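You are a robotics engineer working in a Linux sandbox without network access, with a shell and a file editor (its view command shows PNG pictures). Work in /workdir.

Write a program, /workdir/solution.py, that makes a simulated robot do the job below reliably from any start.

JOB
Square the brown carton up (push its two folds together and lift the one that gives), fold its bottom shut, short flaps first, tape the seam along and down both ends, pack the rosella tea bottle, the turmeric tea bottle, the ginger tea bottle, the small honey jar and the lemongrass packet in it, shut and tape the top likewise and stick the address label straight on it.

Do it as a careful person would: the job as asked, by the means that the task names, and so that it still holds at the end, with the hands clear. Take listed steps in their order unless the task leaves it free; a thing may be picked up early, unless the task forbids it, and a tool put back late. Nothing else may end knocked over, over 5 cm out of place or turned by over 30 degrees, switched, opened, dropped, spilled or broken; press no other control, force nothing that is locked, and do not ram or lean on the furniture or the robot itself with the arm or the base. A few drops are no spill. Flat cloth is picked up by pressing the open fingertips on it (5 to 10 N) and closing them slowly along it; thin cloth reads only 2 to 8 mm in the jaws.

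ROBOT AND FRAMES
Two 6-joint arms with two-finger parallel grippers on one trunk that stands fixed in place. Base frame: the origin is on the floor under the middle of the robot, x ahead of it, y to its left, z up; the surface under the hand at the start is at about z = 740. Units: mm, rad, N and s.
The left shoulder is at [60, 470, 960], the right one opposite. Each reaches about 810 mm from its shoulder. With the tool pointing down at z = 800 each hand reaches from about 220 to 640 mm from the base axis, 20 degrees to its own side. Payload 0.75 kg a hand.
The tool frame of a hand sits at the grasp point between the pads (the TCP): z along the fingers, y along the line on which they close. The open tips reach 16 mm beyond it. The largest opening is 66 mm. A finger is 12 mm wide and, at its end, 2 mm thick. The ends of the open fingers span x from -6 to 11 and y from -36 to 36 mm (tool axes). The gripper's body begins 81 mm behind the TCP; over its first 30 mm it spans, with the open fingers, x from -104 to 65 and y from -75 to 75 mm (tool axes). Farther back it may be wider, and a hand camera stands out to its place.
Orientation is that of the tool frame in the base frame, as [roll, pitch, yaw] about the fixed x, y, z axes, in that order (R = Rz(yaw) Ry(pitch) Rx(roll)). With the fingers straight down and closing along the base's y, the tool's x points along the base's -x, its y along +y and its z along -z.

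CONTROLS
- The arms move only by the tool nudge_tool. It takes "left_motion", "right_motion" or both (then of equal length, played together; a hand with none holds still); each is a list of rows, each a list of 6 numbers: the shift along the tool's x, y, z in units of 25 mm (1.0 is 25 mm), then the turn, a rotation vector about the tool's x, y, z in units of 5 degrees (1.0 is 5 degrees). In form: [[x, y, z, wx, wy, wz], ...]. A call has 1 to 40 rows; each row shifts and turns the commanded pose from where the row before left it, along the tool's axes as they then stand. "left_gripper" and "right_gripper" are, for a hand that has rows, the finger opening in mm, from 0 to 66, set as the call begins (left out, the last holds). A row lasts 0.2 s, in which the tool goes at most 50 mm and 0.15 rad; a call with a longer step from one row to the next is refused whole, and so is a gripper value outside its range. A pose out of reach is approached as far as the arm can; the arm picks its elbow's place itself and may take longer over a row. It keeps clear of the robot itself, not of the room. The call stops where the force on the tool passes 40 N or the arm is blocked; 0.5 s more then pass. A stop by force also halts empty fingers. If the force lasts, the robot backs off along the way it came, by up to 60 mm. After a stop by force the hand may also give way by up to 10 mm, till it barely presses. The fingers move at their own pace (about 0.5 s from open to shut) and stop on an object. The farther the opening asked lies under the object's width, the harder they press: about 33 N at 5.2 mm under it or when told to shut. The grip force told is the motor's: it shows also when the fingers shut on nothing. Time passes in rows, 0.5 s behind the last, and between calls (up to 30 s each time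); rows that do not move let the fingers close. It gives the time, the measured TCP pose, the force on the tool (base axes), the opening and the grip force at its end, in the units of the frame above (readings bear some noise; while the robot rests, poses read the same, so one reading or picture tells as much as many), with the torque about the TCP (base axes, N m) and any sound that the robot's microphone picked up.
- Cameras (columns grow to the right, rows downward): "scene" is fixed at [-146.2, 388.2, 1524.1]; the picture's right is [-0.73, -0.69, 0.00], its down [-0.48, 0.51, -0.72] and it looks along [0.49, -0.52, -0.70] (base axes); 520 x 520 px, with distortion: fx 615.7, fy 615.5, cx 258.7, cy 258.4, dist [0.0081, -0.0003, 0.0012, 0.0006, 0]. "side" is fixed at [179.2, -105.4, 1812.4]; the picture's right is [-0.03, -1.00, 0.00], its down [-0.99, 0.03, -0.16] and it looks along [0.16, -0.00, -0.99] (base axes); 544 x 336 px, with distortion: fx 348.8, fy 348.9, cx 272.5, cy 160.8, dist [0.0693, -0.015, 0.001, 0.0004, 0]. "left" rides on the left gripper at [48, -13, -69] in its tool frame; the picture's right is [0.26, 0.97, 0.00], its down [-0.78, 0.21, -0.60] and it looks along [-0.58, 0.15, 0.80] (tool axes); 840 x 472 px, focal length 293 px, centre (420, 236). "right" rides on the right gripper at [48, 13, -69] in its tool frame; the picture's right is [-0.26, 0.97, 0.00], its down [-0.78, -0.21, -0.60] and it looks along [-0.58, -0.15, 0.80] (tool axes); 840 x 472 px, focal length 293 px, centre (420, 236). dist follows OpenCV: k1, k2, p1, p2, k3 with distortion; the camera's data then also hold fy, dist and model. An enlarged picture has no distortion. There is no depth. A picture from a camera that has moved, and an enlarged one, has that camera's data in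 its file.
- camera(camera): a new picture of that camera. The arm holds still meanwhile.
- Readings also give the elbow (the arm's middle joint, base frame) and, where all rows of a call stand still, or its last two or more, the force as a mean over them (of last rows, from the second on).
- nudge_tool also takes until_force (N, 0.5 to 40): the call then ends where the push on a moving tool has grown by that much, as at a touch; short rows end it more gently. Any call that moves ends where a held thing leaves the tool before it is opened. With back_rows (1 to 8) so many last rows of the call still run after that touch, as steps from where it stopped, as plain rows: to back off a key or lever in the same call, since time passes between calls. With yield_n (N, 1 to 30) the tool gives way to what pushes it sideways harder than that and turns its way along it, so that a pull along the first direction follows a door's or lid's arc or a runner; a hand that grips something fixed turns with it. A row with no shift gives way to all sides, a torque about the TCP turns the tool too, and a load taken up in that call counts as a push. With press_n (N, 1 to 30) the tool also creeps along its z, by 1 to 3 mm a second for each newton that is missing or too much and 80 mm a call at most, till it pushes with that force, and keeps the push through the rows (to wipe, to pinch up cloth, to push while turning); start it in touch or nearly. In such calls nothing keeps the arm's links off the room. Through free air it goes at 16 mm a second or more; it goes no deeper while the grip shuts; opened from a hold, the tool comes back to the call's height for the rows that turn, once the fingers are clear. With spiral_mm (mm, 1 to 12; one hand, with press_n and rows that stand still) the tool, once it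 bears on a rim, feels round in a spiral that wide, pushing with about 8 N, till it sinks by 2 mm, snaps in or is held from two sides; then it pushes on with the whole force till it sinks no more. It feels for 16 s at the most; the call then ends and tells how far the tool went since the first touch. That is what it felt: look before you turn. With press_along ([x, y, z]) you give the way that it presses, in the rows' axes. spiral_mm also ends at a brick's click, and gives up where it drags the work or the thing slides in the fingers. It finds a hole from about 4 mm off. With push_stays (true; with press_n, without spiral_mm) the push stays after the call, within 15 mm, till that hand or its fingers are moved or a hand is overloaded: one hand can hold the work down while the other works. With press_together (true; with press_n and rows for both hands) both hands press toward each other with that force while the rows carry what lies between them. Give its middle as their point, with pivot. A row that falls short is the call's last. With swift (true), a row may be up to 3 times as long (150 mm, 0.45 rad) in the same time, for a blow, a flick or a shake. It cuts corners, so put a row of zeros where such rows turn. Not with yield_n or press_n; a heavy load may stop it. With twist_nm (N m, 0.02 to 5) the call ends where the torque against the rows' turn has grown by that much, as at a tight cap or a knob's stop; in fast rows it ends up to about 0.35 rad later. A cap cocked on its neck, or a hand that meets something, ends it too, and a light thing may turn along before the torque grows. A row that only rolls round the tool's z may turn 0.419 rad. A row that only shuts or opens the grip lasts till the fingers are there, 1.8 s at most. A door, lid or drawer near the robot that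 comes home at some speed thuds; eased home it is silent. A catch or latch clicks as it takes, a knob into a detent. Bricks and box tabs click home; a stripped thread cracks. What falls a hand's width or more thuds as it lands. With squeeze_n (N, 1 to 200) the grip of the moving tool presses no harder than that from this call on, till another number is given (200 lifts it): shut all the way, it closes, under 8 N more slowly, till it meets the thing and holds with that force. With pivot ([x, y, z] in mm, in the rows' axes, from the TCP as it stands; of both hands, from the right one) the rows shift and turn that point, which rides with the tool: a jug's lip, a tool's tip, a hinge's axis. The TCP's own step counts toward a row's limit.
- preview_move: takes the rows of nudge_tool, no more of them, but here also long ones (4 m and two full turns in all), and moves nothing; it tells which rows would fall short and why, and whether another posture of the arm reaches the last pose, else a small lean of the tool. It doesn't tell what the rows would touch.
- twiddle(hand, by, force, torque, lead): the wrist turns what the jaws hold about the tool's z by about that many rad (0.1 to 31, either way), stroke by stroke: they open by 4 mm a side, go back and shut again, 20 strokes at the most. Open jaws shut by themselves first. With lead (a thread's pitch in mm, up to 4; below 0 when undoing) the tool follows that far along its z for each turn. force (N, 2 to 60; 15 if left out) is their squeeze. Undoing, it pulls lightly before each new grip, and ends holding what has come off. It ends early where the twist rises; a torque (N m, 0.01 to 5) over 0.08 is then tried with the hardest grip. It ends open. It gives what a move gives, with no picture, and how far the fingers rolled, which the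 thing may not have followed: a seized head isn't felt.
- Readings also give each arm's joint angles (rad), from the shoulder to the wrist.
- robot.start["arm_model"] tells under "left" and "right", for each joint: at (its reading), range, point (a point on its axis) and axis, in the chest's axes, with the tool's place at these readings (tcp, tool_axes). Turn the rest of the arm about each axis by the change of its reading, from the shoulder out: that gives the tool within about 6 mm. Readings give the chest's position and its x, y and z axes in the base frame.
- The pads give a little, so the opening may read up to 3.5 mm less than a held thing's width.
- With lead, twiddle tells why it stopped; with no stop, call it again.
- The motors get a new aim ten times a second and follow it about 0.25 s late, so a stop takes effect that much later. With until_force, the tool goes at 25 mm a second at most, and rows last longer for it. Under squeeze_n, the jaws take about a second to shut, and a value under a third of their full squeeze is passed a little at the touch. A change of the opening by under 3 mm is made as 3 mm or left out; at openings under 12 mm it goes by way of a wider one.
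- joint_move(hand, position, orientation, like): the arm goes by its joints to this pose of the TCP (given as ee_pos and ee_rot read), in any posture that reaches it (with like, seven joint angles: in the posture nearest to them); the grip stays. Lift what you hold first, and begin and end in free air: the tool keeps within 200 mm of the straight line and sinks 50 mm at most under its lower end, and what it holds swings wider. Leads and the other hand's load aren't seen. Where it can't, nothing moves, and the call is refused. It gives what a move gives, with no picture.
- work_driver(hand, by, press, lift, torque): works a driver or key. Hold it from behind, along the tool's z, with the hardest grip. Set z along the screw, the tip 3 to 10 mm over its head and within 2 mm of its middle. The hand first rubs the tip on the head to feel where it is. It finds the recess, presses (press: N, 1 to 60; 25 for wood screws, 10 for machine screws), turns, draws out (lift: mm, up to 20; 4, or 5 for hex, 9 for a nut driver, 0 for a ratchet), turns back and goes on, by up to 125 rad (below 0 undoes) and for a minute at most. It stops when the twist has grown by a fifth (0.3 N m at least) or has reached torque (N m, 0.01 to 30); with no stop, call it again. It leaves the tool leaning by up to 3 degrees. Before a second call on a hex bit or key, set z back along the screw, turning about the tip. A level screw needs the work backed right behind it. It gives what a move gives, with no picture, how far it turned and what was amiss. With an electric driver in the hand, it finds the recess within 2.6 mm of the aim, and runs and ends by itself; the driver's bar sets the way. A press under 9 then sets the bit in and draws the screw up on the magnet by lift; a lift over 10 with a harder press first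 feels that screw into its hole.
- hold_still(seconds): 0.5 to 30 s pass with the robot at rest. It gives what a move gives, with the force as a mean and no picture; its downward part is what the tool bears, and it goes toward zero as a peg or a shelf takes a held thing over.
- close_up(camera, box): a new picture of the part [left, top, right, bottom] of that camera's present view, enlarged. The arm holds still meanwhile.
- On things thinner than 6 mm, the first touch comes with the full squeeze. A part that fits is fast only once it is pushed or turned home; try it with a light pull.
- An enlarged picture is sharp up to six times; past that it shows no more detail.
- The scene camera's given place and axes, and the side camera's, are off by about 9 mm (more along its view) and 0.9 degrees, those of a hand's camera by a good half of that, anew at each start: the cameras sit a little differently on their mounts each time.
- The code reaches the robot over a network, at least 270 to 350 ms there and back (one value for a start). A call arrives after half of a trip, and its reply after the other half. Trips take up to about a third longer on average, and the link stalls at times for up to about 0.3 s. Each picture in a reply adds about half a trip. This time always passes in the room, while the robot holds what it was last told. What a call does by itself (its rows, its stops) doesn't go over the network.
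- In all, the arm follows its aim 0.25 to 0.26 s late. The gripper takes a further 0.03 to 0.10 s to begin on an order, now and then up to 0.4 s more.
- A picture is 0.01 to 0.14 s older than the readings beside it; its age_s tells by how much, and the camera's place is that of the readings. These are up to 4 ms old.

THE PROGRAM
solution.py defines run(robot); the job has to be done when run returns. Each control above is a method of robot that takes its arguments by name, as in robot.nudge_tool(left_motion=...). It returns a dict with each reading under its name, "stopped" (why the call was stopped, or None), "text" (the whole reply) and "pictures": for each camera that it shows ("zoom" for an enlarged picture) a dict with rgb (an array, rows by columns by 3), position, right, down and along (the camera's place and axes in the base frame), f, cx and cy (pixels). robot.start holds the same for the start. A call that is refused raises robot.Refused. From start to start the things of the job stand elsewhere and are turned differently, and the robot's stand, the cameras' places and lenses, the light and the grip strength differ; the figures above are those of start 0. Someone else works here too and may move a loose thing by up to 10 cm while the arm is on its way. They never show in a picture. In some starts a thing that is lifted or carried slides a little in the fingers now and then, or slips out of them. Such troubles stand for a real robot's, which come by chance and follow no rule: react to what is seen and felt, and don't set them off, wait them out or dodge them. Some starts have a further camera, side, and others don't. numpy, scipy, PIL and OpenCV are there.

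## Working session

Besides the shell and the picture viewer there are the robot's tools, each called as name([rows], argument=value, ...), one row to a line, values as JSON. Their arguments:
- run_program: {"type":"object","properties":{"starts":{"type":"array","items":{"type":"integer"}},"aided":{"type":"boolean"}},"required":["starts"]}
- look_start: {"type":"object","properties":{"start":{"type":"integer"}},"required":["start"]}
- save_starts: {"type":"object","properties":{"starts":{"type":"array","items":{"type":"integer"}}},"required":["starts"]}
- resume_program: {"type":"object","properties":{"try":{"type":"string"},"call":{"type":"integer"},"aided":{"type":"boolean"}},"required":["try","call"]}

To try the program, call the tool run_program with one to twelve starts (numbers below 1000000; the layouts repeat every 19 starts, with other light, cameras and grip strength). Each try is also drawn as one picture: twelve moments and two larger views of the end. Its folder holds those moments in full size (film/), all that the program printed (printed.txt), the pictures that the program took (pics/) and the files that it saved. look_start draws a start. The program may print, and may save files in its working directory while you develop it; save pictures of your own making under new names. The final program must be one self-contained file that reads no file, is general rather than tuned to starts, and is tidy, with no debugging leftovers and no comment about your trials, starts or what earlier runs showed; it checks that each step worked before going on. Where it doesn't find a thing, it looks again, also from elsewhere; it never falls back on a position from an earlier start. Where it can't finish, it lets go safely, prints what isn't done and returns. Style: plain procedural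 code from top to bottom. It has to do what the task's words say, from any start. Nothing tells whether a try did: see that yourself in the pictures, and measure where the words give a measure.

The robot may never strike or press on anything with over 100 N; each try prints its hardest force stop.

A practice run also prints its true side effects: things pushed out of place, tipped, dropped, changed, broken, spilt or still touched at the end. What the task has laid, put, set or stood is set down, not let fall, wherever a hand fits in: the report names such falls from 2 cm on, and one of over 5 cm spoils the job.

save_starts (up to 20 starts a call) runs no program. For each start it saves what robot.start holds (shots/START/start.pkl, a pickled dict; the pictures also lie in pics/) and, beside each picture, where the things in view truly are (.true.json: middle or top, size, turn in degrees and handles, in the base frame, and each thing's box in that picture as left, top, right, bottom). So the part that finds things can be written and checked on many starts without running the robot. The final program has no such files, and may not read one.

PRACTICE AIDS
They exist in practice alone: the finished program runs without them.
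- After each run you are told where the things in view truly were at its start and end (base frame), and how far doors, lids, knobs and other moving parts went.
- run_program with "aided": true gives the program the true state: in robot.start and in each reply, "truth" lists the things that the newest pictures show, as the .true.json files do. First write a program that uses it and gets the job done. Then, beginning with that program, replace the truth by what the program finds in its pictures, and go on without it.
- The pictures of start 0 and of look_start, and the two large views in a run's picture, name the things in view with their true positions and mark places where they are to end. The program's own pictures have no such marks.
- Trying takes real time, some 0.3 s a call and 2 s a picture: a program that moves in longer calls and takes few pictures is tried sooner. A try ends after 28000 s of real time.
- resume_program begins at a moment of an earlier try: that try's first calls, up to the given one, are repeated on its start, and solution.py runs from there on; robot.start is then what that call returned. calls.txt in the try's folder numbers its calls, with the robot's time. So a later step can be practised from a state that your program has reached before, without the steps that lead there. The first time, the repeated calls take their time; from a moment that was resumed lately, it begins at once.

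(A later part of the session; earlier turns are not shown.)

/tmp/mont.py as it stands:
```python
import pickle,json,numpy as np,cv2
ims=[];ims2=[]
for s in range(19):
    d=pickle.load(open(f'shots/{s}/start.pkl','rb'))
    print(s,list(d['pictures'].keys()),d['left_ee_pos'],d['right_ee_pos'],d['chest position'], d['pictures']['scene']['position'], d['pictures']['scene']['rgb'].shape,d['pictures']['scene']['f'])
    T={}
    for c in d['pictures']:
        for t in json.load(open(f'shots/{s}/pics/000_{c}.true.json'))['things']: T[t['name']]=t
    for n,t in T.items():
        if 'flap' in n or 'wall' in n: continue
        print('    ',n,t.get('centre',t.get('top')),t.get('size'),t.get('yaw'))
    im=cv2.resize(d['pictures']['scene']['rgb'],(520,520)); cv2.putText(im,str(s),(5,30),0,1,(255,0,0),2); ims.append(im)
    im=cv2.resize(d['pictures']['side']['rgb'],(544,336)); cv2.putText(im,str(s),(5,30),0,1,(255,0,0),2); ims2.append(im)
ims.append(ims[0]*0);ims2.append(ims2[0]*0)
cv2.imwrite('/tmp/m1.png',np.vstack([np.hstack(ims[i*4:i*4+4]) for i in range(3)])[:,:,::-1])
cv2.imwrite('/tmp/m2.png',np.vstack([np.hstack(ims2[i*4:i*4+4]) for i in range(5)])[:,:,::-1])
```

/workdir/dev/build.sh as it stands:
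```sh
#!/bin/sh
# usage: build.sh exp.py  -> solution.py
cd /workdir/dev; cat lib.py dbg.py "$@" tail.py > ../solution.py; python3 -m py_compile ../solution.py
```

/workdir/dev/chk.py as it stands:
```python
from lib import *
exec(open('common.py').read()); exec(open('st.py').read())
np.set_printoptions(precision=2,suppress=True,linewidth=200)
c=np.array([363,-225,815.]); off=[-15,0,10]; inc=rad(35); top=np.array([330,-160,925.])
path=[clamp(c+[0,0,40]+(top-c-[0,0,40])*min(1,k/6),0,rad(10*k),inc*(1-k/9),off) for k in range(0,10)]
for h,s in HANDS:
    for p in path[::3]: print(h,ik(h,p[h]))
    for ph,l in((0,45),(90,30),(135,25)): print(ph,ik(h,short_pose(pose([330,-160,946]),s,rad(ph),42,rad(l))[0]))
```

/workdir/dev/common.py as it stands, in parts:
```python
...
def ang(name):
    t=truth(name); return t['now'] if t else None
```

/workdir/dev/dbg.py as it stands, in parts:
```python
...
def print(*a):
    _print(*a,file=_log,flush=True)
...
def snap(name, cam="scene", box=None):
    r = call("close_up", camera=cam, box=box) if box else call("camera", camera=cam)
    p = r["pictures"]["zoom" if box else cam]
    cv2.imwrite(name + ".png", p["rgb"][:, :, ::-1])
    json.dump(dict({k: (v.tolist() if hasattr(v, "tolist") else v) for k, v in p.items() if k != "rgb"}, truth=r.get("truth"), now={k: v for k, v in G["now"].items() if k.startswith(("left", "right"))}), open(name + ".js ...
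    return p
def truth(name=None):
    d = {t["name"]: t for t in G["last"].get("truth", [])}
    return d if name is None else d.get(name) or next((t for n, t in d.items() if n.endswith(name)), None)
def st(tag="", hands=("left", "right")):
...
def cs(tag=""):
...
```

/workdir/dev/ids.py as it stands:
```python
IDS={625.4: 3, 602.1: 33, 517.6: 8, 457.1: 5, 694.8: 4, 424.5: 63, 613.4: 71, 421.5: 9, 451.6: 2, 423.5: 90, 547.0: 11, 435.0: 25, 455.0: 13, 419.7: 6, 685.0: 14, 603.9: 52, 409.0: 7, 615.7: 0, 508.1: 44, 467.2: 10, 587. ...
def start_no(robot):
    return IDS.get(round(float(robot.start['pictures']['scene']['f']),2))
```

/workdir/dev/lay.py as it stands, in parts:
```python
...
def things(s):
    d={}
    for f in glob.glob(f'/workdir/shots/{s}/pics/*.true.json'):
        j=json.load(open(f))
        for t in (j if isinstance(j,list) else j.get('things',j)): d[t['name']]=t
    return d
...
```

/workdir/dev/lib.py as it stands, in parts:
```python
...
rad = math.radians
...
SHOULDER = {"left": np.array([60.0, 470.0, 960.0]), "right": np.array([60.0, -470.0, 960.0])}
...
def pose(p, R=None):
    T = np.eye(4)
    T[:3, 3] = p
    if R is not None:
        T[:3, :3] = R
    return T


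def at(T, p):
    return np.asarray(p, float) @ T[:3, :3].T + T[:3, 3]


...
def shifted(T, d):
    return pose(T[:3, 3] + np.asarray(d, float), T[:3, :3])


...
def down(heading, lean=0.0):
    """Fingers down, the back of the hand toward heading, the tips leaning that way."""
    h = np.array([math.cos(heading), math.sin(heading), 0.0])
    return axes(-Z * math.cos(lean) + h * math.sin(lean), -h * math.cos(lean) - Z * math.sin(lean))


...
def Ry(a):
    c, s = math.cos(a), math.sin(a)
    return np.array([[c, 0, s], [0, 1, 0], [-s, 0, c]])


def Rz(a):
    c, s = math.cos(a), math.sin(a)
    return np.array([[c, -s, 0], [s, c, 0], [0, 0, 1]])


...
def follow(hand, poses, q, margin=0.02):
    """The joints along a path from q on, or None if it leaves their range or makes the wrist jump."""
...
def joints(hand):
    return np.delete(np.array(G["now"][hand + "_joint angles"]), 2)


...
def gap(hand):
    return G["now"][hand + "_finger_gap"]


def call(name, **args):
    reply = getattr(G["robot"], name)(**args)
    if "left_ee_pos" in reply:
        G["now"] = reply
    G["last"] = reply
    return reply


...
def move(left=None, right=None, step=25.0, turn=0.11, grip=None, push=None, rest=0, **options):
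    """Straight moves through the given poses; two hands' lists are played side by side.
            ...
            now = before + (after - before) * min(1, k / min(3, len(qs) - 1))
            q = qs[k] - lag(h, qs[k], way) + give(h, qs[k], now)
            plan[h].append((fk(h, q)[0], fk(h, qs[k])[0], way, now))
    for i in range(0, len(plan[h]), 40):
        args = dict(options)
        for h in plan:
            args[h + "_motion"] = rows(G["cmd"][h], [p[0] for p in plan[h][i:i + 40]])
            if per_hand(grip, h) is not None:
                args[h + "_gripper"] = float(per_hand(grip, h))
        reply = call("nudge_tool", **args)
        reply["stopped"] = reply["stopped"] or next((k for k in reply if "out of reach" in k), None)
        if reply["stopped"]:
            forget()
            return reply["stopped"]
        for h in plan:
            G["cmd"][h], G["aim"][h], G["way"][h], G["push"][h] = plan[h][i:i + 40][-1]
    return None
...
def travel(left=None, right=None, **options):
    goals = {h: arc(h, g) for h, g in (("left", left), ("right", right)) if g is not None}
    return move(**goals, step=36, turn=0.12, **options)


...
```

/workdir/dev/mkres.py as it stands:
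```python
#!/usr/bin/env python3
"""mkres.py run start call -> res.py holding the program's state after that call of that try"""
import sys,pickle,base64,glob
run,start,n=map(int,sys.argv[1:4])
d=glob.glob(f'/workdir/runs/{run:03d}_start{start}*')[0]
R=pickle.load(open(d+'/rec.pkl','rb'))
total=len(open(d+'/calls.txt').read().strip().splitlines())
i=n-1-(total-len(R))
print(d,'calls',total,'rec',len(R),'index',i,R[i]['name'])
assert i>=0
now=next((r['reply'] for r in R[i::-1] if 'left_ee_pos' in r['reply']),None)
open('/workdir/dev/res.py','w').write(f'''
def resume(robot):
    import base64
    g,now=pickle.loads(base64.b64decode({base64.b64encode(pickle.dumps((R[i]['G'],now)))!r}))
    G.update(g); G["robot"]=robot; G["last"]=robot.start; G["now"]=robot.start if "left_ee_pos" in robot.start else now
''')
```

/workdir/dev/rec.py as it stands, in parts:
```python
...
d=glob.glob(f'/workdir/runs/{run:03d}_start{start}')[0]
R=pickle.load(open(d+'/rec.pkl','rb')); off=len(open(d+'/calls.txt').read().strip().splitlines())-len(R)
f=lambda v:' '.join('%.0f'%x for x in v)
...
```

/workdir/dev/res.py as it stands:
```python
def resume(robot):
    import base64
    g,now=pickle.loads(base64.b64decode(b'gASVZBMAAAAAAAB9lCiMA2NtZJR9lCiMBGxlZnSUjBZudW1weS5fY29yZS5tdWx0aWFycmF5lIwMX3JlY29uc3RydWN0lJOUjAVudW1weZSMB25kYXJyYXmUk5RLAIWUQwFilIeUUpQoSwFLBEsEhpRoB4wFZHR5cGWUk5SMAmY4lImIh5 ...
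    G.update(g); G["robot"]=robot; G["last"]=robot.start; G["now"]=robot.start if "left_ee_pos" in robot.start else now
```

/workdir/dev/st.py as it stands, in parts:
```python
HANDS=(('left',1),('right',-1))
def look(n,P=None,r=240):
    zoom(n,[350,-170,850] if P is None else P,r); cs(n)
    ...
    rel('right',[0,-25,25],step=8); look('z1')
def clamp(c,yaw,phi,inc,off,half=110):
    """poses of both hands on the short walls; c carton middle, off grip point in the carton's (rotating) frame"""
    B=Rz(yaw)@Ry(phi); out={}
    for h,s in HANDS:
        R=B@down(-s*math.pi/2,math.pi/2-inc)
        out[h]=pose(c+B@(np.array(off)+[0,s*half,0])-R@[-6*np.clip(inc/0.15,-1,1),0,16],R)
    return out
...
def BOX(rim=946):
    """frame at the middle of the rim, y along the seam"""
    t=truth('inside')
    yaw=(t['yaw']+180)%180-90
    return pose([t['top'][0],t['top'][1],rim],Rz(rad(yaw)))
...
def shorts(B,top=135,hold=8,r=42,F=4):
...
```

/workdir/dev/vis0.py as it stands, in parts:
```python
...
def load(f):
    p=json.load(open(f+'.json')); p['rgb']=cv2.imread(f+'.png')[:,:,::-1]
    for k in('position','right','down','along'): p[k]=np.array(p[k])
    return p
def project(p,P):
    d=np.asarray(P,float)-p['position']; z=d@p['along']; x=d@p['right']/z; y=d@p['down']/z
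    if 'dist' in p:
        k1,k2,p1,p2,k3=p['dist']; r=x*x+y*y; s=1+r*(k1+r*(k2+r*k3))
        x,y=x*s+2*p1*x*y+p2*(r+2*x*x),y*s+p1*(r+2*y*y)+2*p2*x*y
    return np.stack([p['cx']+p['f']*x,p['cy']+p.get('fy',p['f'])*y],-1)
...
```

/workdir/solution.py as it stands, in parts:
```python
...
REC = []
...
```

View /tmp/a.png

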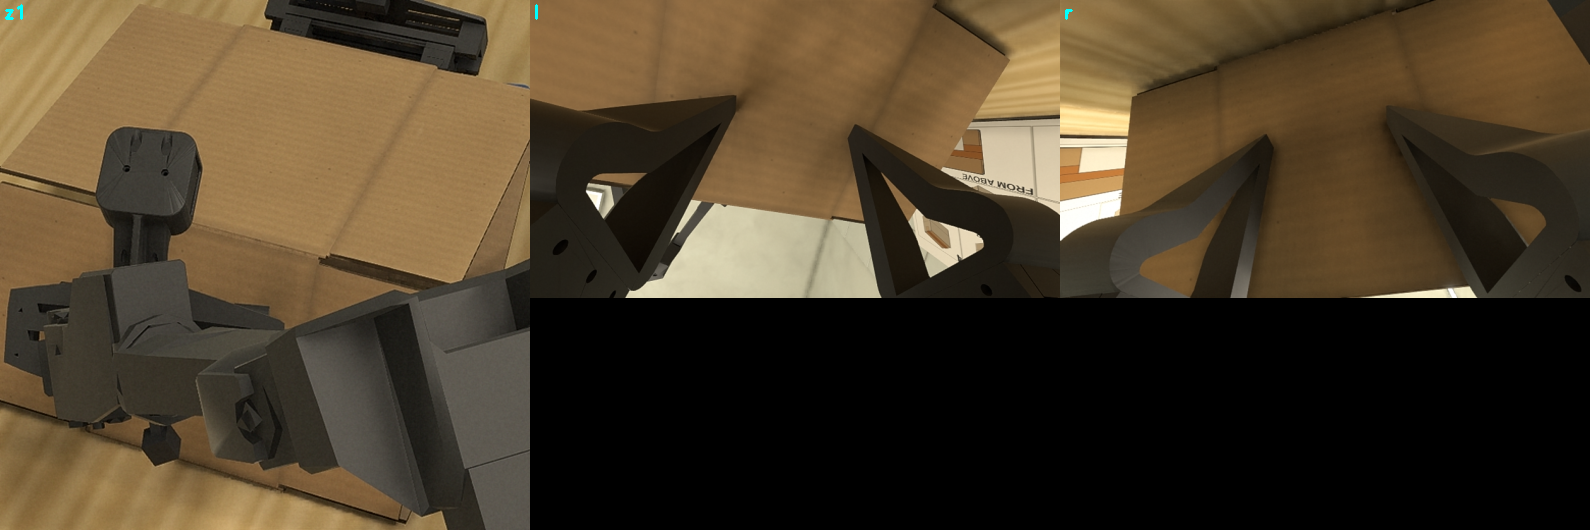

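```bash
cd /workdir/dev; ./mkres.py 27 14 31; python3 - <<'E'
s=open('st.py').read()
a=s.index('def clamp'); b=s.index('def BOX')
s=s[:a]+'''def clamp(c,yaw,phi,inc,off,half=113,skew=rad(-45)):
    """poses of both hands on the short walls; c carton middle, off grip point in the carton's (rotating) frame"""
    B=Rz(yaw)@Ry(phi); out={}
    for h,s in HANDS:
        R=B@Ry(skew)@down(-s*math.pi/2,math.pi/2-inc)
        out[h]=pose(c+B@(np.array(off)+[0,s*half,0])-R@[-6*np.clip(inc/0.15,-1,1),0,16],R)
    return out
def squeezing(yaw,F): return {h:Rz(yaw)@[0,-s*F,0] for h,s in HANDS}
def stand(goal,F=7):
    t=truth('brown carton'); yaw=rad(t['yaw']+90); th=rad(ang('left wall') or 90)
    c=np.array(t['centre'])+Rz(yaw)@[0,-75*math.cos(th),74]
    off=[-5,0,20]; inc=rad(35)
    a=clamp(c,yaw,0,inc,off,140)
    travel(**{h:shifted(T,[0,0,110]) for h,T in a.items()},grip=66)
    move(**a); move(**clamp(c,yaw,0,inc,off,113),step=8); st('near'); cs()
    move(**clamp(c,yaw,0,inc,off,110),push=squeezing(yaw,F),rest=4); st('clamp'); look('z1')
    move(**clamp(c+[0,0,50],yaw,0,inc,off,110),push=squeezing(yaw,F),step=10); st('lift'); cs()
    top=np.array([goal[0],goal[1],925.])
    path=[clamp(c+[0,0,50]+(top-c-[0,0,50])*min(1,k/6),yaw*(1-k/9),rad(10*k),inc,off,110) for k in range(1,10)]
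    move(**{h:[p[h] for p in path] for h,s in HANDS},push=squeezing(0,F),step=15,turn=0.09); st('turned'); look('z2')
    e=np.array([goal[0],goal[1],879.])
    move(**clamp(e,0,rad(90),inc,off,110),push=squeezing(0,F),step=8); st('down'); cs()
    move(**clamp(e,0,rad(90),inc,off,140),step=8); look('z3'); print(truth('brown carton'),truth('inside'))
'''+s[b:]
open('st.py','w').write(s)
E
cat > e12.py <<'E'
def run(robot):
    resume(robot)
    stand((330,-160))
    if truth('brown carton')['tilt']>60: shorts(BOX(),135,1)
E
python3 chk.py; ./build.sh ids.py common.py sq.py st.py res.py e12.py
```

```text
/workdir/runs/027_start14 calls 51 rec 51 index 30 close_up
left [1.1  0.67 1.66 3.11 0.35 2.28]
left [ 0.93  0.56  1.74  2.06  0.55 -2.63]
left [ 0.83  0.52  1.83  2.02  0.9  -2.17]
left [ 0.82  0.61  1.84  2.26  1.09 -1.85]
0 [ 0.93  0.37  1.48  0.68  0.74 -1.02]
90 [ 1.04  0.66  0.98  0.3   1.05 -0.62]
135 [ 1.05  0.72  0.96  0.24  1.09 -0.59]
right [-0.23  0.23  2.63  1.67  1.11  2.56]
right [-0.14  0.18  2.45  1.35  1.24 -2.88]
right [-0.05  0.24  2.37  1.38  1.46 -2.34]
right [-0.07  0.38  2.37  1.51  1.6  -1.96]
0 [ 0.16 -0.19  2.2   0.87  1.15 -1.79]
90 [ 0.47 -0.09  2.11  0.58  0.96 -1.4 ]
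135 [ 0.5  -0.04  2.13  0.49  0.9  -1.35]
```

resume_program(try="027_start14", call=31, aided=true)

```text
start 14: the program ran to its end; ended at 90 s after 9 calls; force stops 0; side effects: order carton right is still touched; order carton left is still touched; picture: runs/029_start14/film.png
truly, at the start (base frame, mm): brown carton middle [363.0, -75.0, 742.0], turned -90.0 degrees; rosella tea bottle middle [421.0, 278.0, 795.0], turned 113.0 degrees; brown carton inside top [303.0, -75.0, 818.0], turned -90.0 degrees; turmeric tea bottle middle [247.0, 180.0, 795.0], turned -92.0 degrees; ginger tea bottle middle [251.0, 255.0, 795.0], turned -106.0 degrees; small honey jar middle [316.0, 140.0, 772.0], turned 88.0 degrees; lemongrass packet middle [334.0, 259.0, 770.0], turned 87.0 degrees; address label middle [478.0, 175.0, 815.0], turned -90.0 degrees; brown carton left wall middle [363.0, -40.0, 748.0], turned to 2.0 degrees (shut 90.0, open 0.0); brown carton left bottom flap middle [263.0, -40.0, 748.0], turned to 0.0 degrees (shut 90.0, open 0.0); brown carton front bottom flap middle [259.0, -75.0, 742.0], turned to 0.0 degrees (shut 90.0, open 0.0); brown carton left top flap middle [463.0, -40.0, 748.0], turned to 0.0 degrees (shut 90.0, open 0.0); brown carton front top flap middle [467.0, -75.0, 742.0], turned to 0.0 degrees (shut 90.0, open 0.0); brown carton back wall middle [363.0, -225.0, 751.0], turned to 178.0 degrees (shut 90.0, open 0.0); brown carton back bottom flap middle [259.0, -225.0, 751.0], turned to 0.0 degrees (shut 90.0, open 0.0); brown carton back top flap middle [467.0, -225.0, 751.0], turned to 0.0 degrees (shut 90.0, open 0.0)
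truly, at the end (base frame, mm): brown carton middle [367.0, -196.0, 742.0], turned -93.0 degrees; rosella tea bottle middle [421.0, 278.0, 795.0], turned 113.0 degrees; brown carton inside top [307.0, -193.0, 818.0], turned -93.0 degrees; turmeric tea bottle middle [247.0, 180.0, 795.0], turned -92.0 degrees; ginger tea bottle middle [251.0, 255.0, 795.0], turned -106.0 degrees; small honey jar middle [316.0, 140.0, 772.0], turned 88.0 degrees; lemongrass packet middle [334.0, 259.0, 770.0], turned 87.0 degrees; address label middle [478.0, 175.0, 815.0], turned -90.0 degrees; brown carton right wall middle [360.0, -314.0, 818.0], turned to 85.4 degrees (shut 90.0, open 0.0); brown carton left wall middle [372.0, -90.0, 819.0], turned to 85.4 degrees (shut 90.0, open 0.0); brown carton right bottom flap middle [260.0, -308.0, 818.0], turned to -0.0 degrees (shut 90.0, open 0.0); brown carton left bottom flap middle [273.0, -85.0, 819.0], turned to 0.0 degrees (shut 90.0, open 0.0); brown carton back wall middle [366.0, -208.0, 895.0], turned to 94.6 degrees (shut 90.0, open 0.0); brown carton left top flap middle [472.0, -96.0, 819.0], turned to 0.0 degrees (shut 90.0, open 0.0); brown carton right top flap middle [460.0, -319.0, 818.0], turned to -0.0 degrees (shut 90.0, open 0.0); brown carton back bottom flap middle [262.0, -202.0, 895.0], turned to 0.1 degrees (shut 90.0, open 0.0)
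truly, parts that move: brown carton left wall turns from 90 (shut) to 0 (open) degrees: 2 at the start, 2 to 132.3 on the way, 85.4 at the end; brown carton left bottom flap turns from 90 (shut) to 0 (open) degrees: 0 at the start, 0 to 0 on the way, 0 at the end; brown carton front bottom flap turns from 90 (shut) to 0 (open) degrees: 0 at the start, 0 to 0 on the way, 0 at the end; brown carton left top flap turns from 90 (shut) to 0 (open) degrees: 0 at the start, 0 to 0 on the way, 0 at the end; brown carton front top flap turns from 90 (shut) to 0 (open) degrees: 0 at the start, 0 to 0 on the way, 0 at the end; brown carton back wall turns from 90 (shut) to 0 (open) degrees: 178 at the start, 47.7 to 178 on the way, 94.6 at the end; brown carton back bottom flap turns from 90 (shut) to 0 (open) degrees: 0 at the start, 0 to 0.1 on the way, 0.1 at the end; brown carton back top flap turns from 90 (shut) to 0 (open) degrees: 0 at the start, 0 to 0.1 on the way, 0.1 at the end
```

```bash
cd /workdir/dev; ./log | cut -c1-300; ./mont.py -c 3 -w 450 'z*'
```

```text
## /workdir/runs/029_start14
near t=85 |l [363 -79 836] e=[-1.5 0.5 -3.2] F=[-4 7 3] g=66 |r [347 -340 838] e=[0.8 -1.4 -1.4] F=[2 -1 -6] g=66
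 C=[364 -203 742] -94/0 bb=0.1 lw=84.9 rw=84.9
clamp t=87 |l [350 -91 838] e=[-14.5 -7.8 -0.6] F=[-2 8 3] g=66 |r [345 -331 839] e=[-1.8 4. -0.2] F=[3 -3 -3] g=66
z1 C=[369 -199 742] -90/0 bb=0.1 bt=0.1 lw=86.1
lift t=90 |l [350 -91 892] e=[-14.7 -8.4 3.5] F=[2 -4 -6] g=66 |r [344 -330 888] e=[-2.7 5.1 -1.] F=[3 -4 -5] g=66
 C=[367 -197 742] -93/0 bb=0.1 bt=0.1 lw=85.6
["move(**{h:[p[h] for p in path] for h,s in HANDS},push=squeezing(0,F),step=15,turn=0.09); st('turned'); look('z2')", 'raise Trouble(f"the {h} hand cannot reach {np.round(poses[h][-1][:3, 3])}")', '<run_path>.Trouble: the left hand cannot reach [353. -33. 933.]'] (2, [1.01, 0.6, 1.66, 2.45, 0.29, 2.
['/workdir/runs/029_start14'] 1
```

View /tmp/a.png

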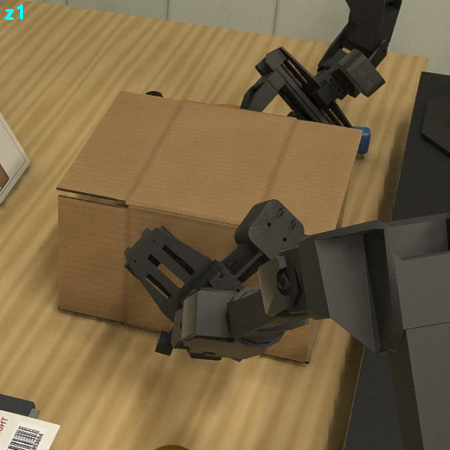

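```bash
cd /workdir/dev; cat > e12.py <<'E'
def run(robot):
    resume(robot)
    t=truth('brown carton'); yaw=rad(t['yaw']+90); th=rad(ang('left wall') or 90)
    c=np.array(t['centre'])+Rz(yaw)@[0,-75*math.cos(th),76]
    off=[0,0,10]; inc=rad(30); sk=rad(-40)
    a=clamp(c,yaw,0,inc,off,140,sk)
    travel(**{h:shifted(T,[0,0,110]) for h,T in a.items()},grip=66)
    move(**a); move(**clamp(c,yaw,0,inc,off,113,sk),step=8); st('near'); cs()
    snap('l0','left'); snap('r0','right')
    for F in (6,10,14,19):
        move(**clamp(c,yaw,0,inc,off,108,sk),push=squeezing(yaw,F),rest=4); st(f'clamp{F}'); cs()
        if F in(10,19): snap(f'l{F}','left'); snap(f'r{F}','right')
        move(**clamp(c+[0,0,15],yaw,0,inc,off,108,sk),push=squeezing(yaw,F),step=8); st('  lift'); cs()
        call('hold_still',seconds=3); cs('  wait')
        move(**clamp(c,yaw,0,inc,off,108,sk),push=squeezing(yaw,F),step=8)
    move(**clamp(c,yaw,0,inc,off,135,sk),step=8); cs()
E
./build.sh ids.py common.py sq.py st.py res.py e12.py
```

```text
(no output)
```

resume_program(try="027_start14", call=31, aided=true)

```text
start 14: the program ran to its end; ended at 60 s after 0 calls; force stops 0; side effects: none; picture: runs/030_start14/film.png
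truly, at the start (base frame, mm): brown carton middle [363.0, -75.0, 742.0], turned -90.0 degrees; rosella tea bottle middle [421.0, 278.0, 795.0], turned 113.0 degrees; brown carton inside top [303.0, -75.0, 818.0], turned -90.0 degrees; turmeric tea bottle middle [247.0, 180.0, 795.0], turned -92.0 degrees; ginger tea bottle middle [251.0, 255.0, 795.0], turned -106.0 degrees; small honey jar middle [316.0, 140.0, 772.0], turned 88.0 degrees; lemongrass packet middle [334.0, 259.0, 770.0], turned 87.0 degrees; address label middle [478.0, 175.0, 815.0], turned -90.0 degrees; brown carton left wall middle [363.0, -40.0, 748.0], turned to 2.0 degrees (shut 90.0, open 0.0); brown carton left bottom flap middle [263.0, -40.0, 748.0], turned to 0.0 degrees (shut 90.0, open 0.0); brown carton front bottom flap middle [259.0, -75.0, 742.0], turned to 0.0 degrees (shut 90.0, open 0.0); brown carton left top flap middle [463.0, -40.0, 748.0], turned to 0.0 degrees (shut 90.0, open 0.0); brown carton front top flap middle [467.0, -75.0, 742.0], turned to 0.0 degrees (shut 90.0, open 0.0); brown carton back wall middle [363.0, -225.0, 751.0], turned to 178.0 degrees (shut 90.0, open 0.0); brown carton back bottom flap middle [259.0, -225.0, 751.0], turned to 0.0 degrees (shut 90.0, open 0.0); brown carton back top flap middle [467.0, -225.0, 751.0], turned to 0.0 degrees (shut 90.0, open 0.0)
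truly, at the end (base frame, mm): brown carton middle [364.0, -203.0, 742.0], turned -94.0 degrees; rosella tea bottle middle [421.0, 278.0, 795.0], turned 113.0 degrees; brown carton inside top [304.0, -198.0, 818.0], turned -94.0 degrees; turmeric tea bottle middle [247.0, 180.0, 795.0], turned -92.0 degrees; ginger tea bottle middle [251.0, 255.0, 795.0], turned -106.0 degrees; small honey jar middle [316.0, 140.0, 772.0], turned 88.0 degrees; lemongrass packet middle [334.0, 259.0, 770.0], turned 87.0 degrees; address label middle [478.0, 175.0, 815.0], turned -90.0 degrees; brown carton left wall middle [372.0, -98.0, 819.0], turned to 84.9 degrees (shut 90.0, open 0.0); brown carton right wall middle [355.0, -321.0, 818.0], turned to 84.9 degrees (shut 90.0, open 0.0); brown carton left top flap middle [471.0, -105.0, 819.0], turned to 0.0 degrees (shut 90.0, open 0.0); brown carton left bottom flap middle [272.0, -90.0, 819.0], turned to 0.0 degrees (shut 90.0, open 0.0); brown carton back wall middle [363.0, -216.0, 895.0], turned to 95.1 degrees (shut 90.0, open 0.0); brown carton right top flap middle [454.0, -328.0, 818.0], turned to -0.0 degrees (shut 90.0, open 0.0); brown carton right bottom flap middle [255.0, -313.0, 818.0], turned to -0.0 degrees (shut 90.0, open 0.0); brown carton back top flap middle [466.0, -224.0, 895.0], turned to 0.1 degrees (shut 90.0, open 0.0)
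truly, parts that move: brown carton left wall turns from 90 (shut) to 0 (open) degrees: 2 at the start, 2 to 84.9 on the way, 84.9 at the end; brown carton left bottom flap turns from 90 (shut) to 0 (open) degrees: 0 at the start, 0 to 0 on the way, 0 at the end; brown carton front bottom flap turns from 90 (shut) to 0 (open) degrees: 0 at the start, 0 to 0 on the way, 0 at the end; brown carton left top flap turns from 90 (shut) to 0 (open) degrees: 0 at the start, 0 to 0 on the way, 0 at the end; brown carton front top flap turns from 90 (shut) to 0 (open) degrees: 0 at the start, 0 to 0 on the way, 0 at the end; brown carton back wall turns from 90 (shut) to 0 (open) degrees: 178 at the start, 95.1 to 178 on the way, 95.1 at the end; brown carton back bottom flap turns from 90 (shut) to 0 (open) degrees: 0 at the start, 0 to 0 on the way, 0 at the end; brown carton back top flap turns from 90 (shut) to 0 (open) degrees: 0 at the start, 0 to 0.1 on the way, 0.1 at the end
```

```bash
cd /workdir/dev; ./log | cut -c1-300; ./mont.py -c 3 -w 530 'l*' 'r*'
```

```text
## /workdir/runs/030_start14
['return move(**goals, step=36, turn=0.12, **options)', 'raise Trouble(f"the {h} hand cannot reach {np.round(poses[h][-1][:3, 3])}")', '<run_path>.Trouble: the left hand cannot reach [373. -53. 940.]'] (23, [0.92, 0.5, 1.73, 2.09, 0.41, -3.01], [0.92, 0.49, 1.73, 2.12, 0.41, -3.06])Traceback (most recent call last):
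  File "/workdir/dev/./mont.py", line 25, in <module>
    cv2.imwrite(a.o,np.vstack(rows)); print(d,len(ims))
                    ~~~~~~~~~^^^^^^
    return _nx.concatenate(arrs, 0, dtype=dtype, casting=casting)
           ~~~~~~~~~~~~~~~^^^^^^^^^^^^^^^^^^^^^^^^^^^^^^^^^^^^^^^
ValueError: need at least one array to concatenate
```

View /tmp/a.png

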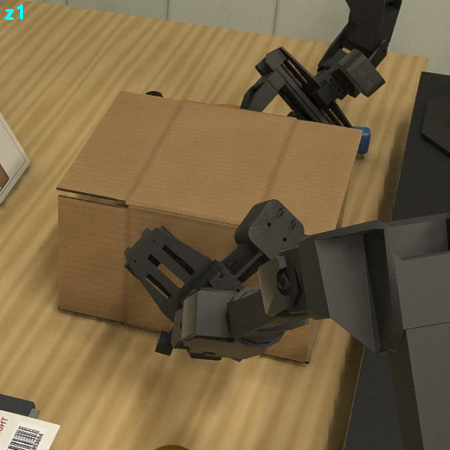

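```bash
cd /workdir/dev; cat > dry.py <<'E'
#!/usr/bin/env python3
"""dry.py [run start call | start]: kinematic dry run of ../solution.py with frozen truth"""
import sys,pickle,glob,os,numpy as np,json,runpy
sys.path.insert(0,'/workdir/dev')
from lib import *
a=list(map(int,sys.argv[1:]))
class R:
    class Refused(Exception): pass
    def __init__(s):
        st=a[1] if len(a)==3 else a[0]
        try: s0=pickle.load(open(f'/workdir/shots/{st}/start.pkl','rb'))
        except FileNotFoundError: s0=pickle.load(open(f'/workdir/shots/{st%19}/start.pkl','rb'))
        s.pics=s0['pictures']; s.now={k:v for k,v in s0.items() if k!='pictures'}; s.truth={}
        from lay import things
        s.truth=things(st%19); s.start=dict(s0,truth=list(s.truth.values()))
        if len(a)==3:
            d=glob.glob(f'/workdir/runs/{a[0]:03d}_start{a[1]}')[0]; REC=pickle.load(open(d+'/rec.pkl','rb'))
            i=a[2]-1-(len(open(d+'/calls.txt').read().strip().splitlines())-len(REC))
            for r in REC[:i+1]:
                if 'left_ee_pos' in r['reply']: s.now=dict(r['reply'])
                s.truth.update({t['name']:t for t in r['reply'].get('truth',[])})
            s.start=dict(s.now,truth=list(s.truth.values()))
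        s.T={h:pose(s.now[h+'_ee_pos'],Rot.from_euler('xyz',s.now[h+'_ee_rot']).as_matrix()) for h in SHOULDER}
        if len(a)==3: s.T=dict(REC[i]['G']['cmd'])
        s.q={h:np.delete(np.array(s.now[h+'_joint angles']),2) for h in SHOULDER}; s.n=0
    def reply(s,dt):
        s.n+=1; r=s.now=dict(s.now,stopped=None,truth=list(s.truth.values())); r['time_s']+=dt
        for h in SHOULDER:
            r[h+'_ee_pos']=list(s.T[h][:3,3]); r[h+'_ee_rot']=list(Rot.from_matrix(s.T[h][:3,:3]).as_euler('xyz')); r[h+'_joint angles']=list(np.insert(s.q[h],2,0))
        return r
    def nudge_tool(s,**k):
        for h in SHOULDER:
            for row in k.get(h+'_motion',[]):
                n=len(k[h+'_motion']); row=np.array(row)
                if np.linalg.norm(row[:3])>2 or np.linalg.norm(row[3:])*rad(5)>0.15: print('DRY: row too long',row)
                s.T[h]=s.T[h]@pose(row[:3]*25,Rot.from_rotvec(row[3:]*rad(5)).as_matrix())
                q=follow(h,[s.T[h]],s.q[h],0)
                if q is None: print('DRY: unreachable',h,s.T[h][:3,3].round())
                else: s.q[h]=q[0]
            if h+'_gripper' in k: s.now[h+'_finger_gap']=k[h+'_gripper']
        return s.reply(1+0.2*n)
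    def joint_move(s,hand,position,orientation,like):
        s.T[hand]=pose(position,Rot.from_euler('xyz',orientation).as_matrix()); s.q[hand]=np.delete(like,2); return s.reply(3)
    def hold_still(s,seconds): return s.reply(seconds)
    def camera(s,camera): return {'pictures':{camera:s.pics[camera]},'truth':list(s.truth.values())}
    def close_up(s,camera,box): return {'pictures':{'zoom':s.pics[camera]},'truth':list(s.truth.values())}
os.makedirs('/tmp/dry',exist_ok=True); r=R(); os.chdir('/tmp/dry')
m=runpy.run_path('/workdir/solution.py'); m['run'](r)
L=open('log.txt').read().splitlines(); print('dry: calls',r.n,'time %.0f'%r.now['time_s'],'| last:',L[-1][:500] if L else '')
E
chmod +x dry.py; sed -i 's/sk=rad(-40)/sk=rad(40)/' e12.py; ./build.sh ids.py common.py sq.py st.py res.py e12.py; ./dry.py 27 14 31
```

```text
dry: calls 20 time 100 | last:  C=[ 364 -203  742] -94/0 bb=0.1 bt=0.1 lw=84.9 rw=84.9
```

resume_program(try="027_start14", call=31, aided=true)

```text
start 14: the program ran to its end; ended at 106 s after 26 calls; force stops 0; side effects: order gun is still touched; picture: runs/031_start14/film.png
truly, at the start (base frame, mm): brown carton middle [363.0, -75.0, 742.0], turned -90.0 degrees; rosella tea bottle middle [421.0, 278.0, 795.0], turned 113.0 degrees; brown carton inside top [303.0, -75.0, 818.0], turned -90.0 degrees; turmeric tea bottle middle [247.0, 180.0, 795.0], turned -92.0 degrees; ginger tea bottle middle [251.0, 255.0, 795.0], turned -106.0 degrees; small honey jar middle [316.0, 140.0, 772.0], turned 88.0 degrees; lemongrass packet middle [334.0, 259.0, 770.0], turned 87.0 degrees; address label middle [478.0, 175.0, 815.0], turned -90.0 degrees; brown carton left wall middle [363.0, -40.0, 748.0], turned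 to 2.0 degrees (shut 90.0, open 0.0); brown carton left bottom flap middle [263.0, -40.0, 748.0], turned to 0.0 degrees (shut 90.0, open 0.0); brown carton front bottom flap middle [259.0, -75.0, 742.0], turned to 0.0 degrees (shut 90.0, open 0.0); brown carton left top flap middle [463.0, -40.0, 748.0], turned to 0.0 degrees (shut 90.0, open 0.0); brown carton front top flap middle [467.0, -75.0, 742.0], turned to 0.0 degrees (shut 90.0, open 0.0); brown carton back wall middle [363.0, -225.0, 751.0], turned to 178.0 degrees (shut 90.0, open 0.0); brown carton back bottom flap middle [259.0, -225.0, 751.0], turned to 0.0 degrees (shut 90.0, open 0.0); brown carton back top flap middle [467.0, -225.0, 751.0], turned to 0.0 degrees (shut 90.0, open 0.0)
truly, at the end (base frame, mm): brown carton middle [347.0, -164.0, 742.0], turned -105.0 degrees; rosella tea bottle middle [421.0, 278.0, 795.0], turned 113.0 degrees; turmeric tea bottle middle [247.0, 180.0, 795.0], turned -92.0 degrees; ginger tea bottle middle [251.0, 255.0, 795.0], turned -106.0 degrees; small honey jar middle [316.0, 140.0, 772.0], turned 88.0 degrees; lemongrass packet middle [334.0, 259.0, 770.0], turned 87.0 degrees; address label middle [478.0, 175.0, 815.0], turned -90.0 degrees; brown carton left wall middle [368.0, -85.0, 813.0], turned to 66.6 degrees (shut 90.0, open 0.0); brown carton right top flap middle [408.0, -327.0, 811.0], turned to -0.7 degrees (shut 90.0, open 0.0); brown carton right wall middle [312.0, -301.0, 812.0], turned to 66.6 degrees (shut 90.0, open 0.0); brown carton left top flap middle [465.0, -110.0, 813.0], turned to -0.0 degrees (shut 90.0, open 0.0); brown carton left bottom flap middle [272.0, -60.0, 813.0], turned to -0.0 degrees (shut 90.0, open 0.0); blue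 tape gun middle [374.0, -492.0, 769.0], turned 10.0 degrees; brown carton back top flap middle [433.0, -248.0, 882.0], turned to 1.3 degrees (shut 90.0, open 0.0); brown carton back wall middle [332.0, -222.0, 883.0], turned to 113.4 degrees (shut 90.0, open 0.0); brown carton right bottom flap middle [215.0, -275.0, 812.0], turned to 1.3 degrees (shut 90.0, open 0.0)
truly, parts that move: brown carton left wall turns from 90 (shut) to 0 (open) degrees: 2 at the start, 2 to 84.9 on the way, 66.6 at the end; brown carton left bottom flap turns from 90 (shut) to 0 (open) degrees: 0 at the start, 0 to 0 on the way, -0 at the end; brown carton front bottom flap turns from 90 (shut) to 0 (open) degrees: 0 at the start, 0 to 0 on the way, 0 at the end; brown carton left top flap turns from 90 (shut) to 0 (open) degrees: 0 at the start, 0 to 0 on the way, -0 at the end; brown carton front top flap turns from 90 (shut) to 0 (open) degrees: 0 at the start, 0 to 0 on the way, 0 at the end; brown carton back wall turns from 90 (shut) to 0 (open) degrees: 178 at the start, 95.1 to 178 on the way, 113.4 at the end; brown carton back bottom flap turns from 90 (shut) to 0 (open) degrees: 0 at the start, 0 to 0.1 on the way, 0.1 at the end; brown carton back top flap turns from 90 (shut) to 0 (open) degrees: 0 at the start, 0 to 5.7 on the way, 1.3 at the end
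```

```bash
cd /workdir/dev; ./log | cut -c1-300; ./mont.py -c 3 -w 530 'l*' 'r*'
```

```text
## /workdir/runs/031_start14
near t=68 |l [373 -80 829] e=[-1.8 0.7 -1.] F=[-8 9 4] g=66 |r [357 -341 831] e=[0.7 -1.5 1.1] F=[4 -2 -4] g=66
 C=[364 -203 742] -94/0 lw=84.9 rw=84.9
clamp6 t=70 |l [367 -91 832] e=[-7.4 -5.5 1.7] F=[-7 11 4] g=66 |r [355 -329 831] e=[-1.4 5.1 1.3] F=[3 -3 -3] g=66
 C=[345 -182 756] -106/7 bt=0.1 lw=69 rw=69
 lift t=72 |l [364 -93 850] e=[-9.6 -7.7 5.2] F=[10 -8 -5] g=66 |r [355 -329 845] e=[-1.6 5.1 -0.5] F=[5 -2 -6] g=66
 C=[345 -181 758] -106/9 bt=0.1 lw=68.5 rw=68.5
 wait C=[345 -181 758] -106/9 bt=0.1 lw=68.5 rw=68.4
clamp10 t=79 |l [363 -95 835] e=[-11. -10. 5.1] F=[-7 14 5] g=66 |r [352 -326 829] e=[-4.6 8.6 -1.3] F=[-5 -3 2] g=66
 C=[343 -180 761] -107/10 bt=0.1 lw=63.8 rw=63.8
 lift t=81 |l [355 -100 854] e=[-19.4 -15.1 8.4] F=[10 -9 -6] g=66 |r [353 -324 844] e=[-3.3 10.8 -1.1] F=[5 -3 -7] g=66
 C=[342 -179 770] -108/15 bt=0.2 lw=58.1 rw=58.1
 wait C=[342 -179 770] -108/15 bt=0.2 lw=58.1 rw=58.1
clamp14 t=88 |l [362 -98 836] e=[-11.6 -12.3 6.4] F=[-5 16 6] g=66 |r [354 -325 830] e=[-2.2 9.4 -0.2] F=[-5 -6 3] g=66
 C=[342 -180 765] -108/12 bt=3.9 lw=61.4 rw=61.4
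 lift t=90 |l [354 -102 856] e=[-19.8 -17.1 11.2] F=[11 -6 -4] g=66 |r [354 -322 846] e=[-2.7 12.3 1.3] F=[5 -5 -5] g=66
 C=[341 -178 773] -108/16 bt=2.4 lw=56.5 rw=56.5
 wait C=[341 -178 773] -108/16 bt=2.4 lw=56.3 rw=56.3
clamp19 t=97 |l [362 -100 839] e=[-12.5 -14.8 8.5] F=[0 11 4] g=66 |r [356 -324 832] e=[-0.3 9.9 1.5] F=[0 -10 4] g=66
 C=[340 -179 768] -107/14 bt=5.7 lw=58.8 rt=-0.6 rw=58.8
 lift t=99 |l [352 -103 857] e=[-22. -17.8 12.2] F=[12 -3 -4] g=66 |r [354 -321 847] e=[-2.2 13.3 1.9] F=[5 -9 -4] g=66
 C=[339 -176 774] -107/17 bt=3.4 lw=54.1 rb=1.5 rt=-0.7 rw=54.1
 wait C=[339 -176 774] -107/17 bt=3.3 lw=53.9 rb=1.5 rt=-0.7 rw=53.9
 C=[347 -164 742] -105/0 bt=1.3 lw=66.6 rb=1.3 rt=-0.7 rw=66.6
['/workdir/runs/031_start14'] 6
```

View /tmp/a.png

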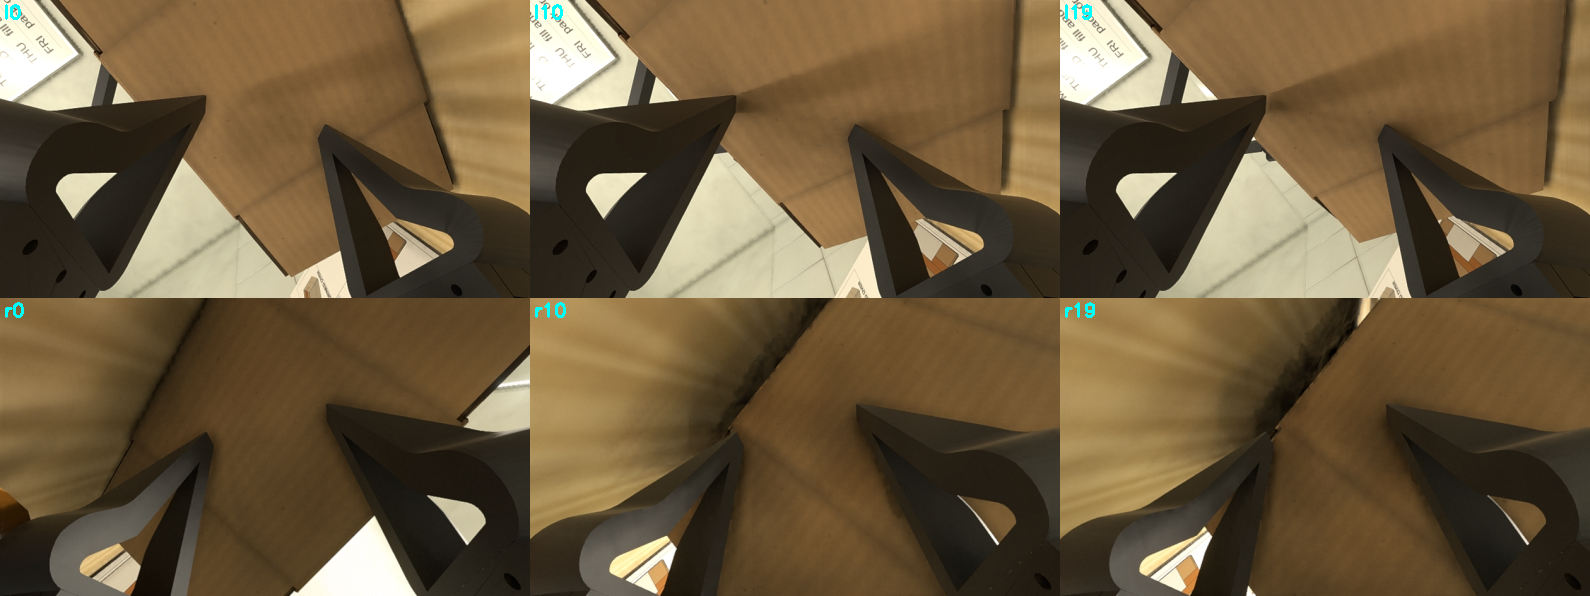

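```bash
cd /workdir/dev; cat > ov.py <<'E'
import sys,glob
from vis0 import *
def tube(T):
    """edges of the walls from truth"""
    t={x['name']:x for x in T}; out=[]
    return t
for f in sys.argv[1:]:
    p=load(f); print(f,p['position'].round(1),{k:np.round(v,2).tolist() for k,v in p['now'].items() if 'ee_' in k})
    for x in p['truth']:
        if 'wall' in x['name'] or x['name']=='brown carton': print('  ',{k:v for k,v in x.items() if k in('name','centre','pivot','axis','now','yaw','tilt')})
E
python3 ov.py ../runs/031_start14/r0 ../runs/031_start14/r10
python3 - <<'E'
from vis0 import *
ims=[]
C=pose([364,-203,742],Rz(rad(-94))); th=rad(84.9)
def edges():
    E=[]
    for u in(-113.5,113.5):
        for v in(-65.5,65.5,-137,137): E.append(([u,v,0],[u+153*math.cos(th),v,153*math.sin(th)]))
        for k in(0,153): E.append(([u+k*math.cos(th),-137,k],[u+k*math.cos(th),137,k]))
    return E
for n,sl in(('l0',slice(0,6)),('r0',slice(6,12))):
    p=load('../runs/031_start14/'+n); im=p['rgb'][:,:,::-1].copy()
    for a,b in edges()[sl]:
        P=at(C,np.linspace(a,b,30)); P=P[(P-p['position'])@p['along']>10]
        cv2.polylines(im,[project(p,P).astype(np.int32)],False,(0,255,0),1)
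    h='left' if n[0]=='l' else 'right'
    T=pose(p['now'][h+'_ee_pos'],Rot.from_euler('xyz',p['now'][h+'_ee_rot']).as_matrix())
    for y in(-33,33):
        for x in(-6,6): cv2.circle(im,tuple(project(p,at(T,[x,y,16])).astype(int).tolist()),3,(0,0,255),-1)
    ims.append(im)
cv2.imwrite('/tmp/a.png',np.hstack(ims))
E
```

```text
../runs/031_start14/r0 [ 336.9 -422.6  833.4] {'left_ee_pos': [372.6, -79.5, 829.1], 'left_ee_rot': [-2.11, 0.72, 2.34], 'right_ee_pos': [357.0, -340.8, 831.2], 'right_ee_rot': [2.12, 0.73, -2.47]}
   {'name': 'brown carton', 'centre': [364.0, -203.0, 742.0], 'yaw': -94.0, 'tilt': 0}
   {'name': 'brown carton right wall', 'centre': [355.0, -321.0, 818.0], 'axis': [-1.0, 0.08, 0.0], 'pivot': [355.0, -312.0, 743.0], 'now': 84.9}
   {'name': 'brown carton left wall', 'centre': [372.0, -98.0, 819.0], 'axis': [-1.0, 0.08, 0.0], 'pivot': [371.0, -106.0, 893.0], 'now': 84.9}
   {'name': 'brown carton back wall', 'centre': [363.0, -216.0, 895.0], 'axis': [-1.0, 0.08, 0.0], 'pivot': [354.0, -325.0, 893.0], 'now': 95.1}
../runs/031_start14/r10 [ 334.9 -407.9  830.4] {'left_ee_pos': [363.0, -95.2, 835.2], 'left_ee_rot': [-2.11, 0.73, 2.33], 'right_ee_pos': [352.0, -325.7, 828.8], 'right_ee_rot': [2.12, 0.73, -2.45]}
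   {'name': 'brown carton', 'centre': [343.0, -180.0, 761.0], 'yaw': -107.0, 'tilt': 10}
   {'name': 'brown carton left wall', 'centre': [370.0, -95.0, 816.0], 'axis': [-0.95, 0.3, 0.0], 'pivot': [363.0, -116.0, 888.0], 'now': 63.8}
   {'name': 'brown carton right wall', 'centre': [304.0, -305.0, 854.0], 'axis': [-0.95, 0.3, 0.0], 'pivot': [311.0, -283.0, 783.0], 'now': 63.8}
   {'name': 'brown carton back wall', 'centre': [331.0, -219.0, 909.0], 'axis': [-0.95, 0.3, 0.0], 'pivot': [298.0, -323.0, 927.0], 'now': 116.2}
```

View /tmp/a.png

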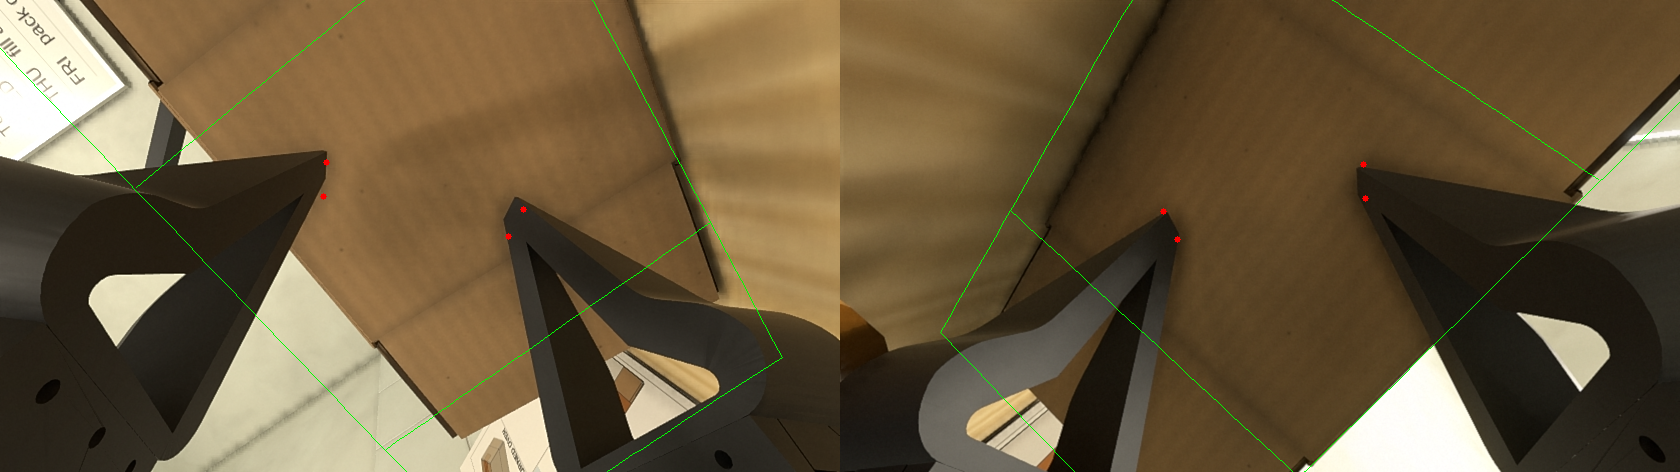

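```bash
cd /workdir/dev; python3 - <<'E'
from vis0 import *
from scipy.optimize import least_squares
np.set_printoptions(precision=1,suppress=True)
C=pose([364,-203,742],Rz(rad(-94))); th=rad(84.9)
def W(u,v,k): return at(C,[u+k*math.cos(th),v,k])
D={'l0':[(W(-113.5,65.5,150),(377,343)),(W(-113.5,65.5,3),(677,163)),(W(-113.5,137,6),(718,298)),(W(-113.5,137,147),(458,437)),(W(-113.5,-65.5,150),(152,85))],
   'r0':[(W(113.5,65.5,3),(209,226)),(W(113.5,137,6),(163,312)),(W(113.5,-65.5,150),(730,192)),(W(113.5,65.5,150),(462,465))]}
for n,pts in D.items():
    p=load('../runs/031_start14/'+n); h='left' if n[0]=='l' else 'right'
    T=pose(p['now'][h+'_ee_pos'],Rot.from_euler('xyz',p['now'][h+'_ee_rot']).as_matrix()); c=at(T,[0,0,16])
    P=np.array([a for a,b in pts]); U=np.array([b for a,b in pts])
    def f(x): return (project(p,Rot.from_rotvec(-x[3:]).apply(P-c-x[:3])+c)-U).ravel()
    r=least_squares(f,np.zeros(6),x_scale=[1,1,1,.01,.01,.01]); print(n,'true-read at tip',r.x[:3],'rot',np.degrees(r.x[3:]),'res',r.fun.round(),'z axis',T[:3,2].round(2)*10)
E
```

```text
l0 true-read at tip [25.3 13.2 13.9] rot [-4.7  2.8  4.8] res [-2.  1. -1.  1.  1.  1.  2. -2.  0. -1.] z axis [-3.8 -8.4 -3.8]
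r0 true-read at tip [ -4.  -11.3  -2.5] rot [-3.7 -0.3 -2.1] res [  9.  -6.  -3.  15.   4.   1. -10.  -7.] z axis [-2.5  8.8 -3.9]
```

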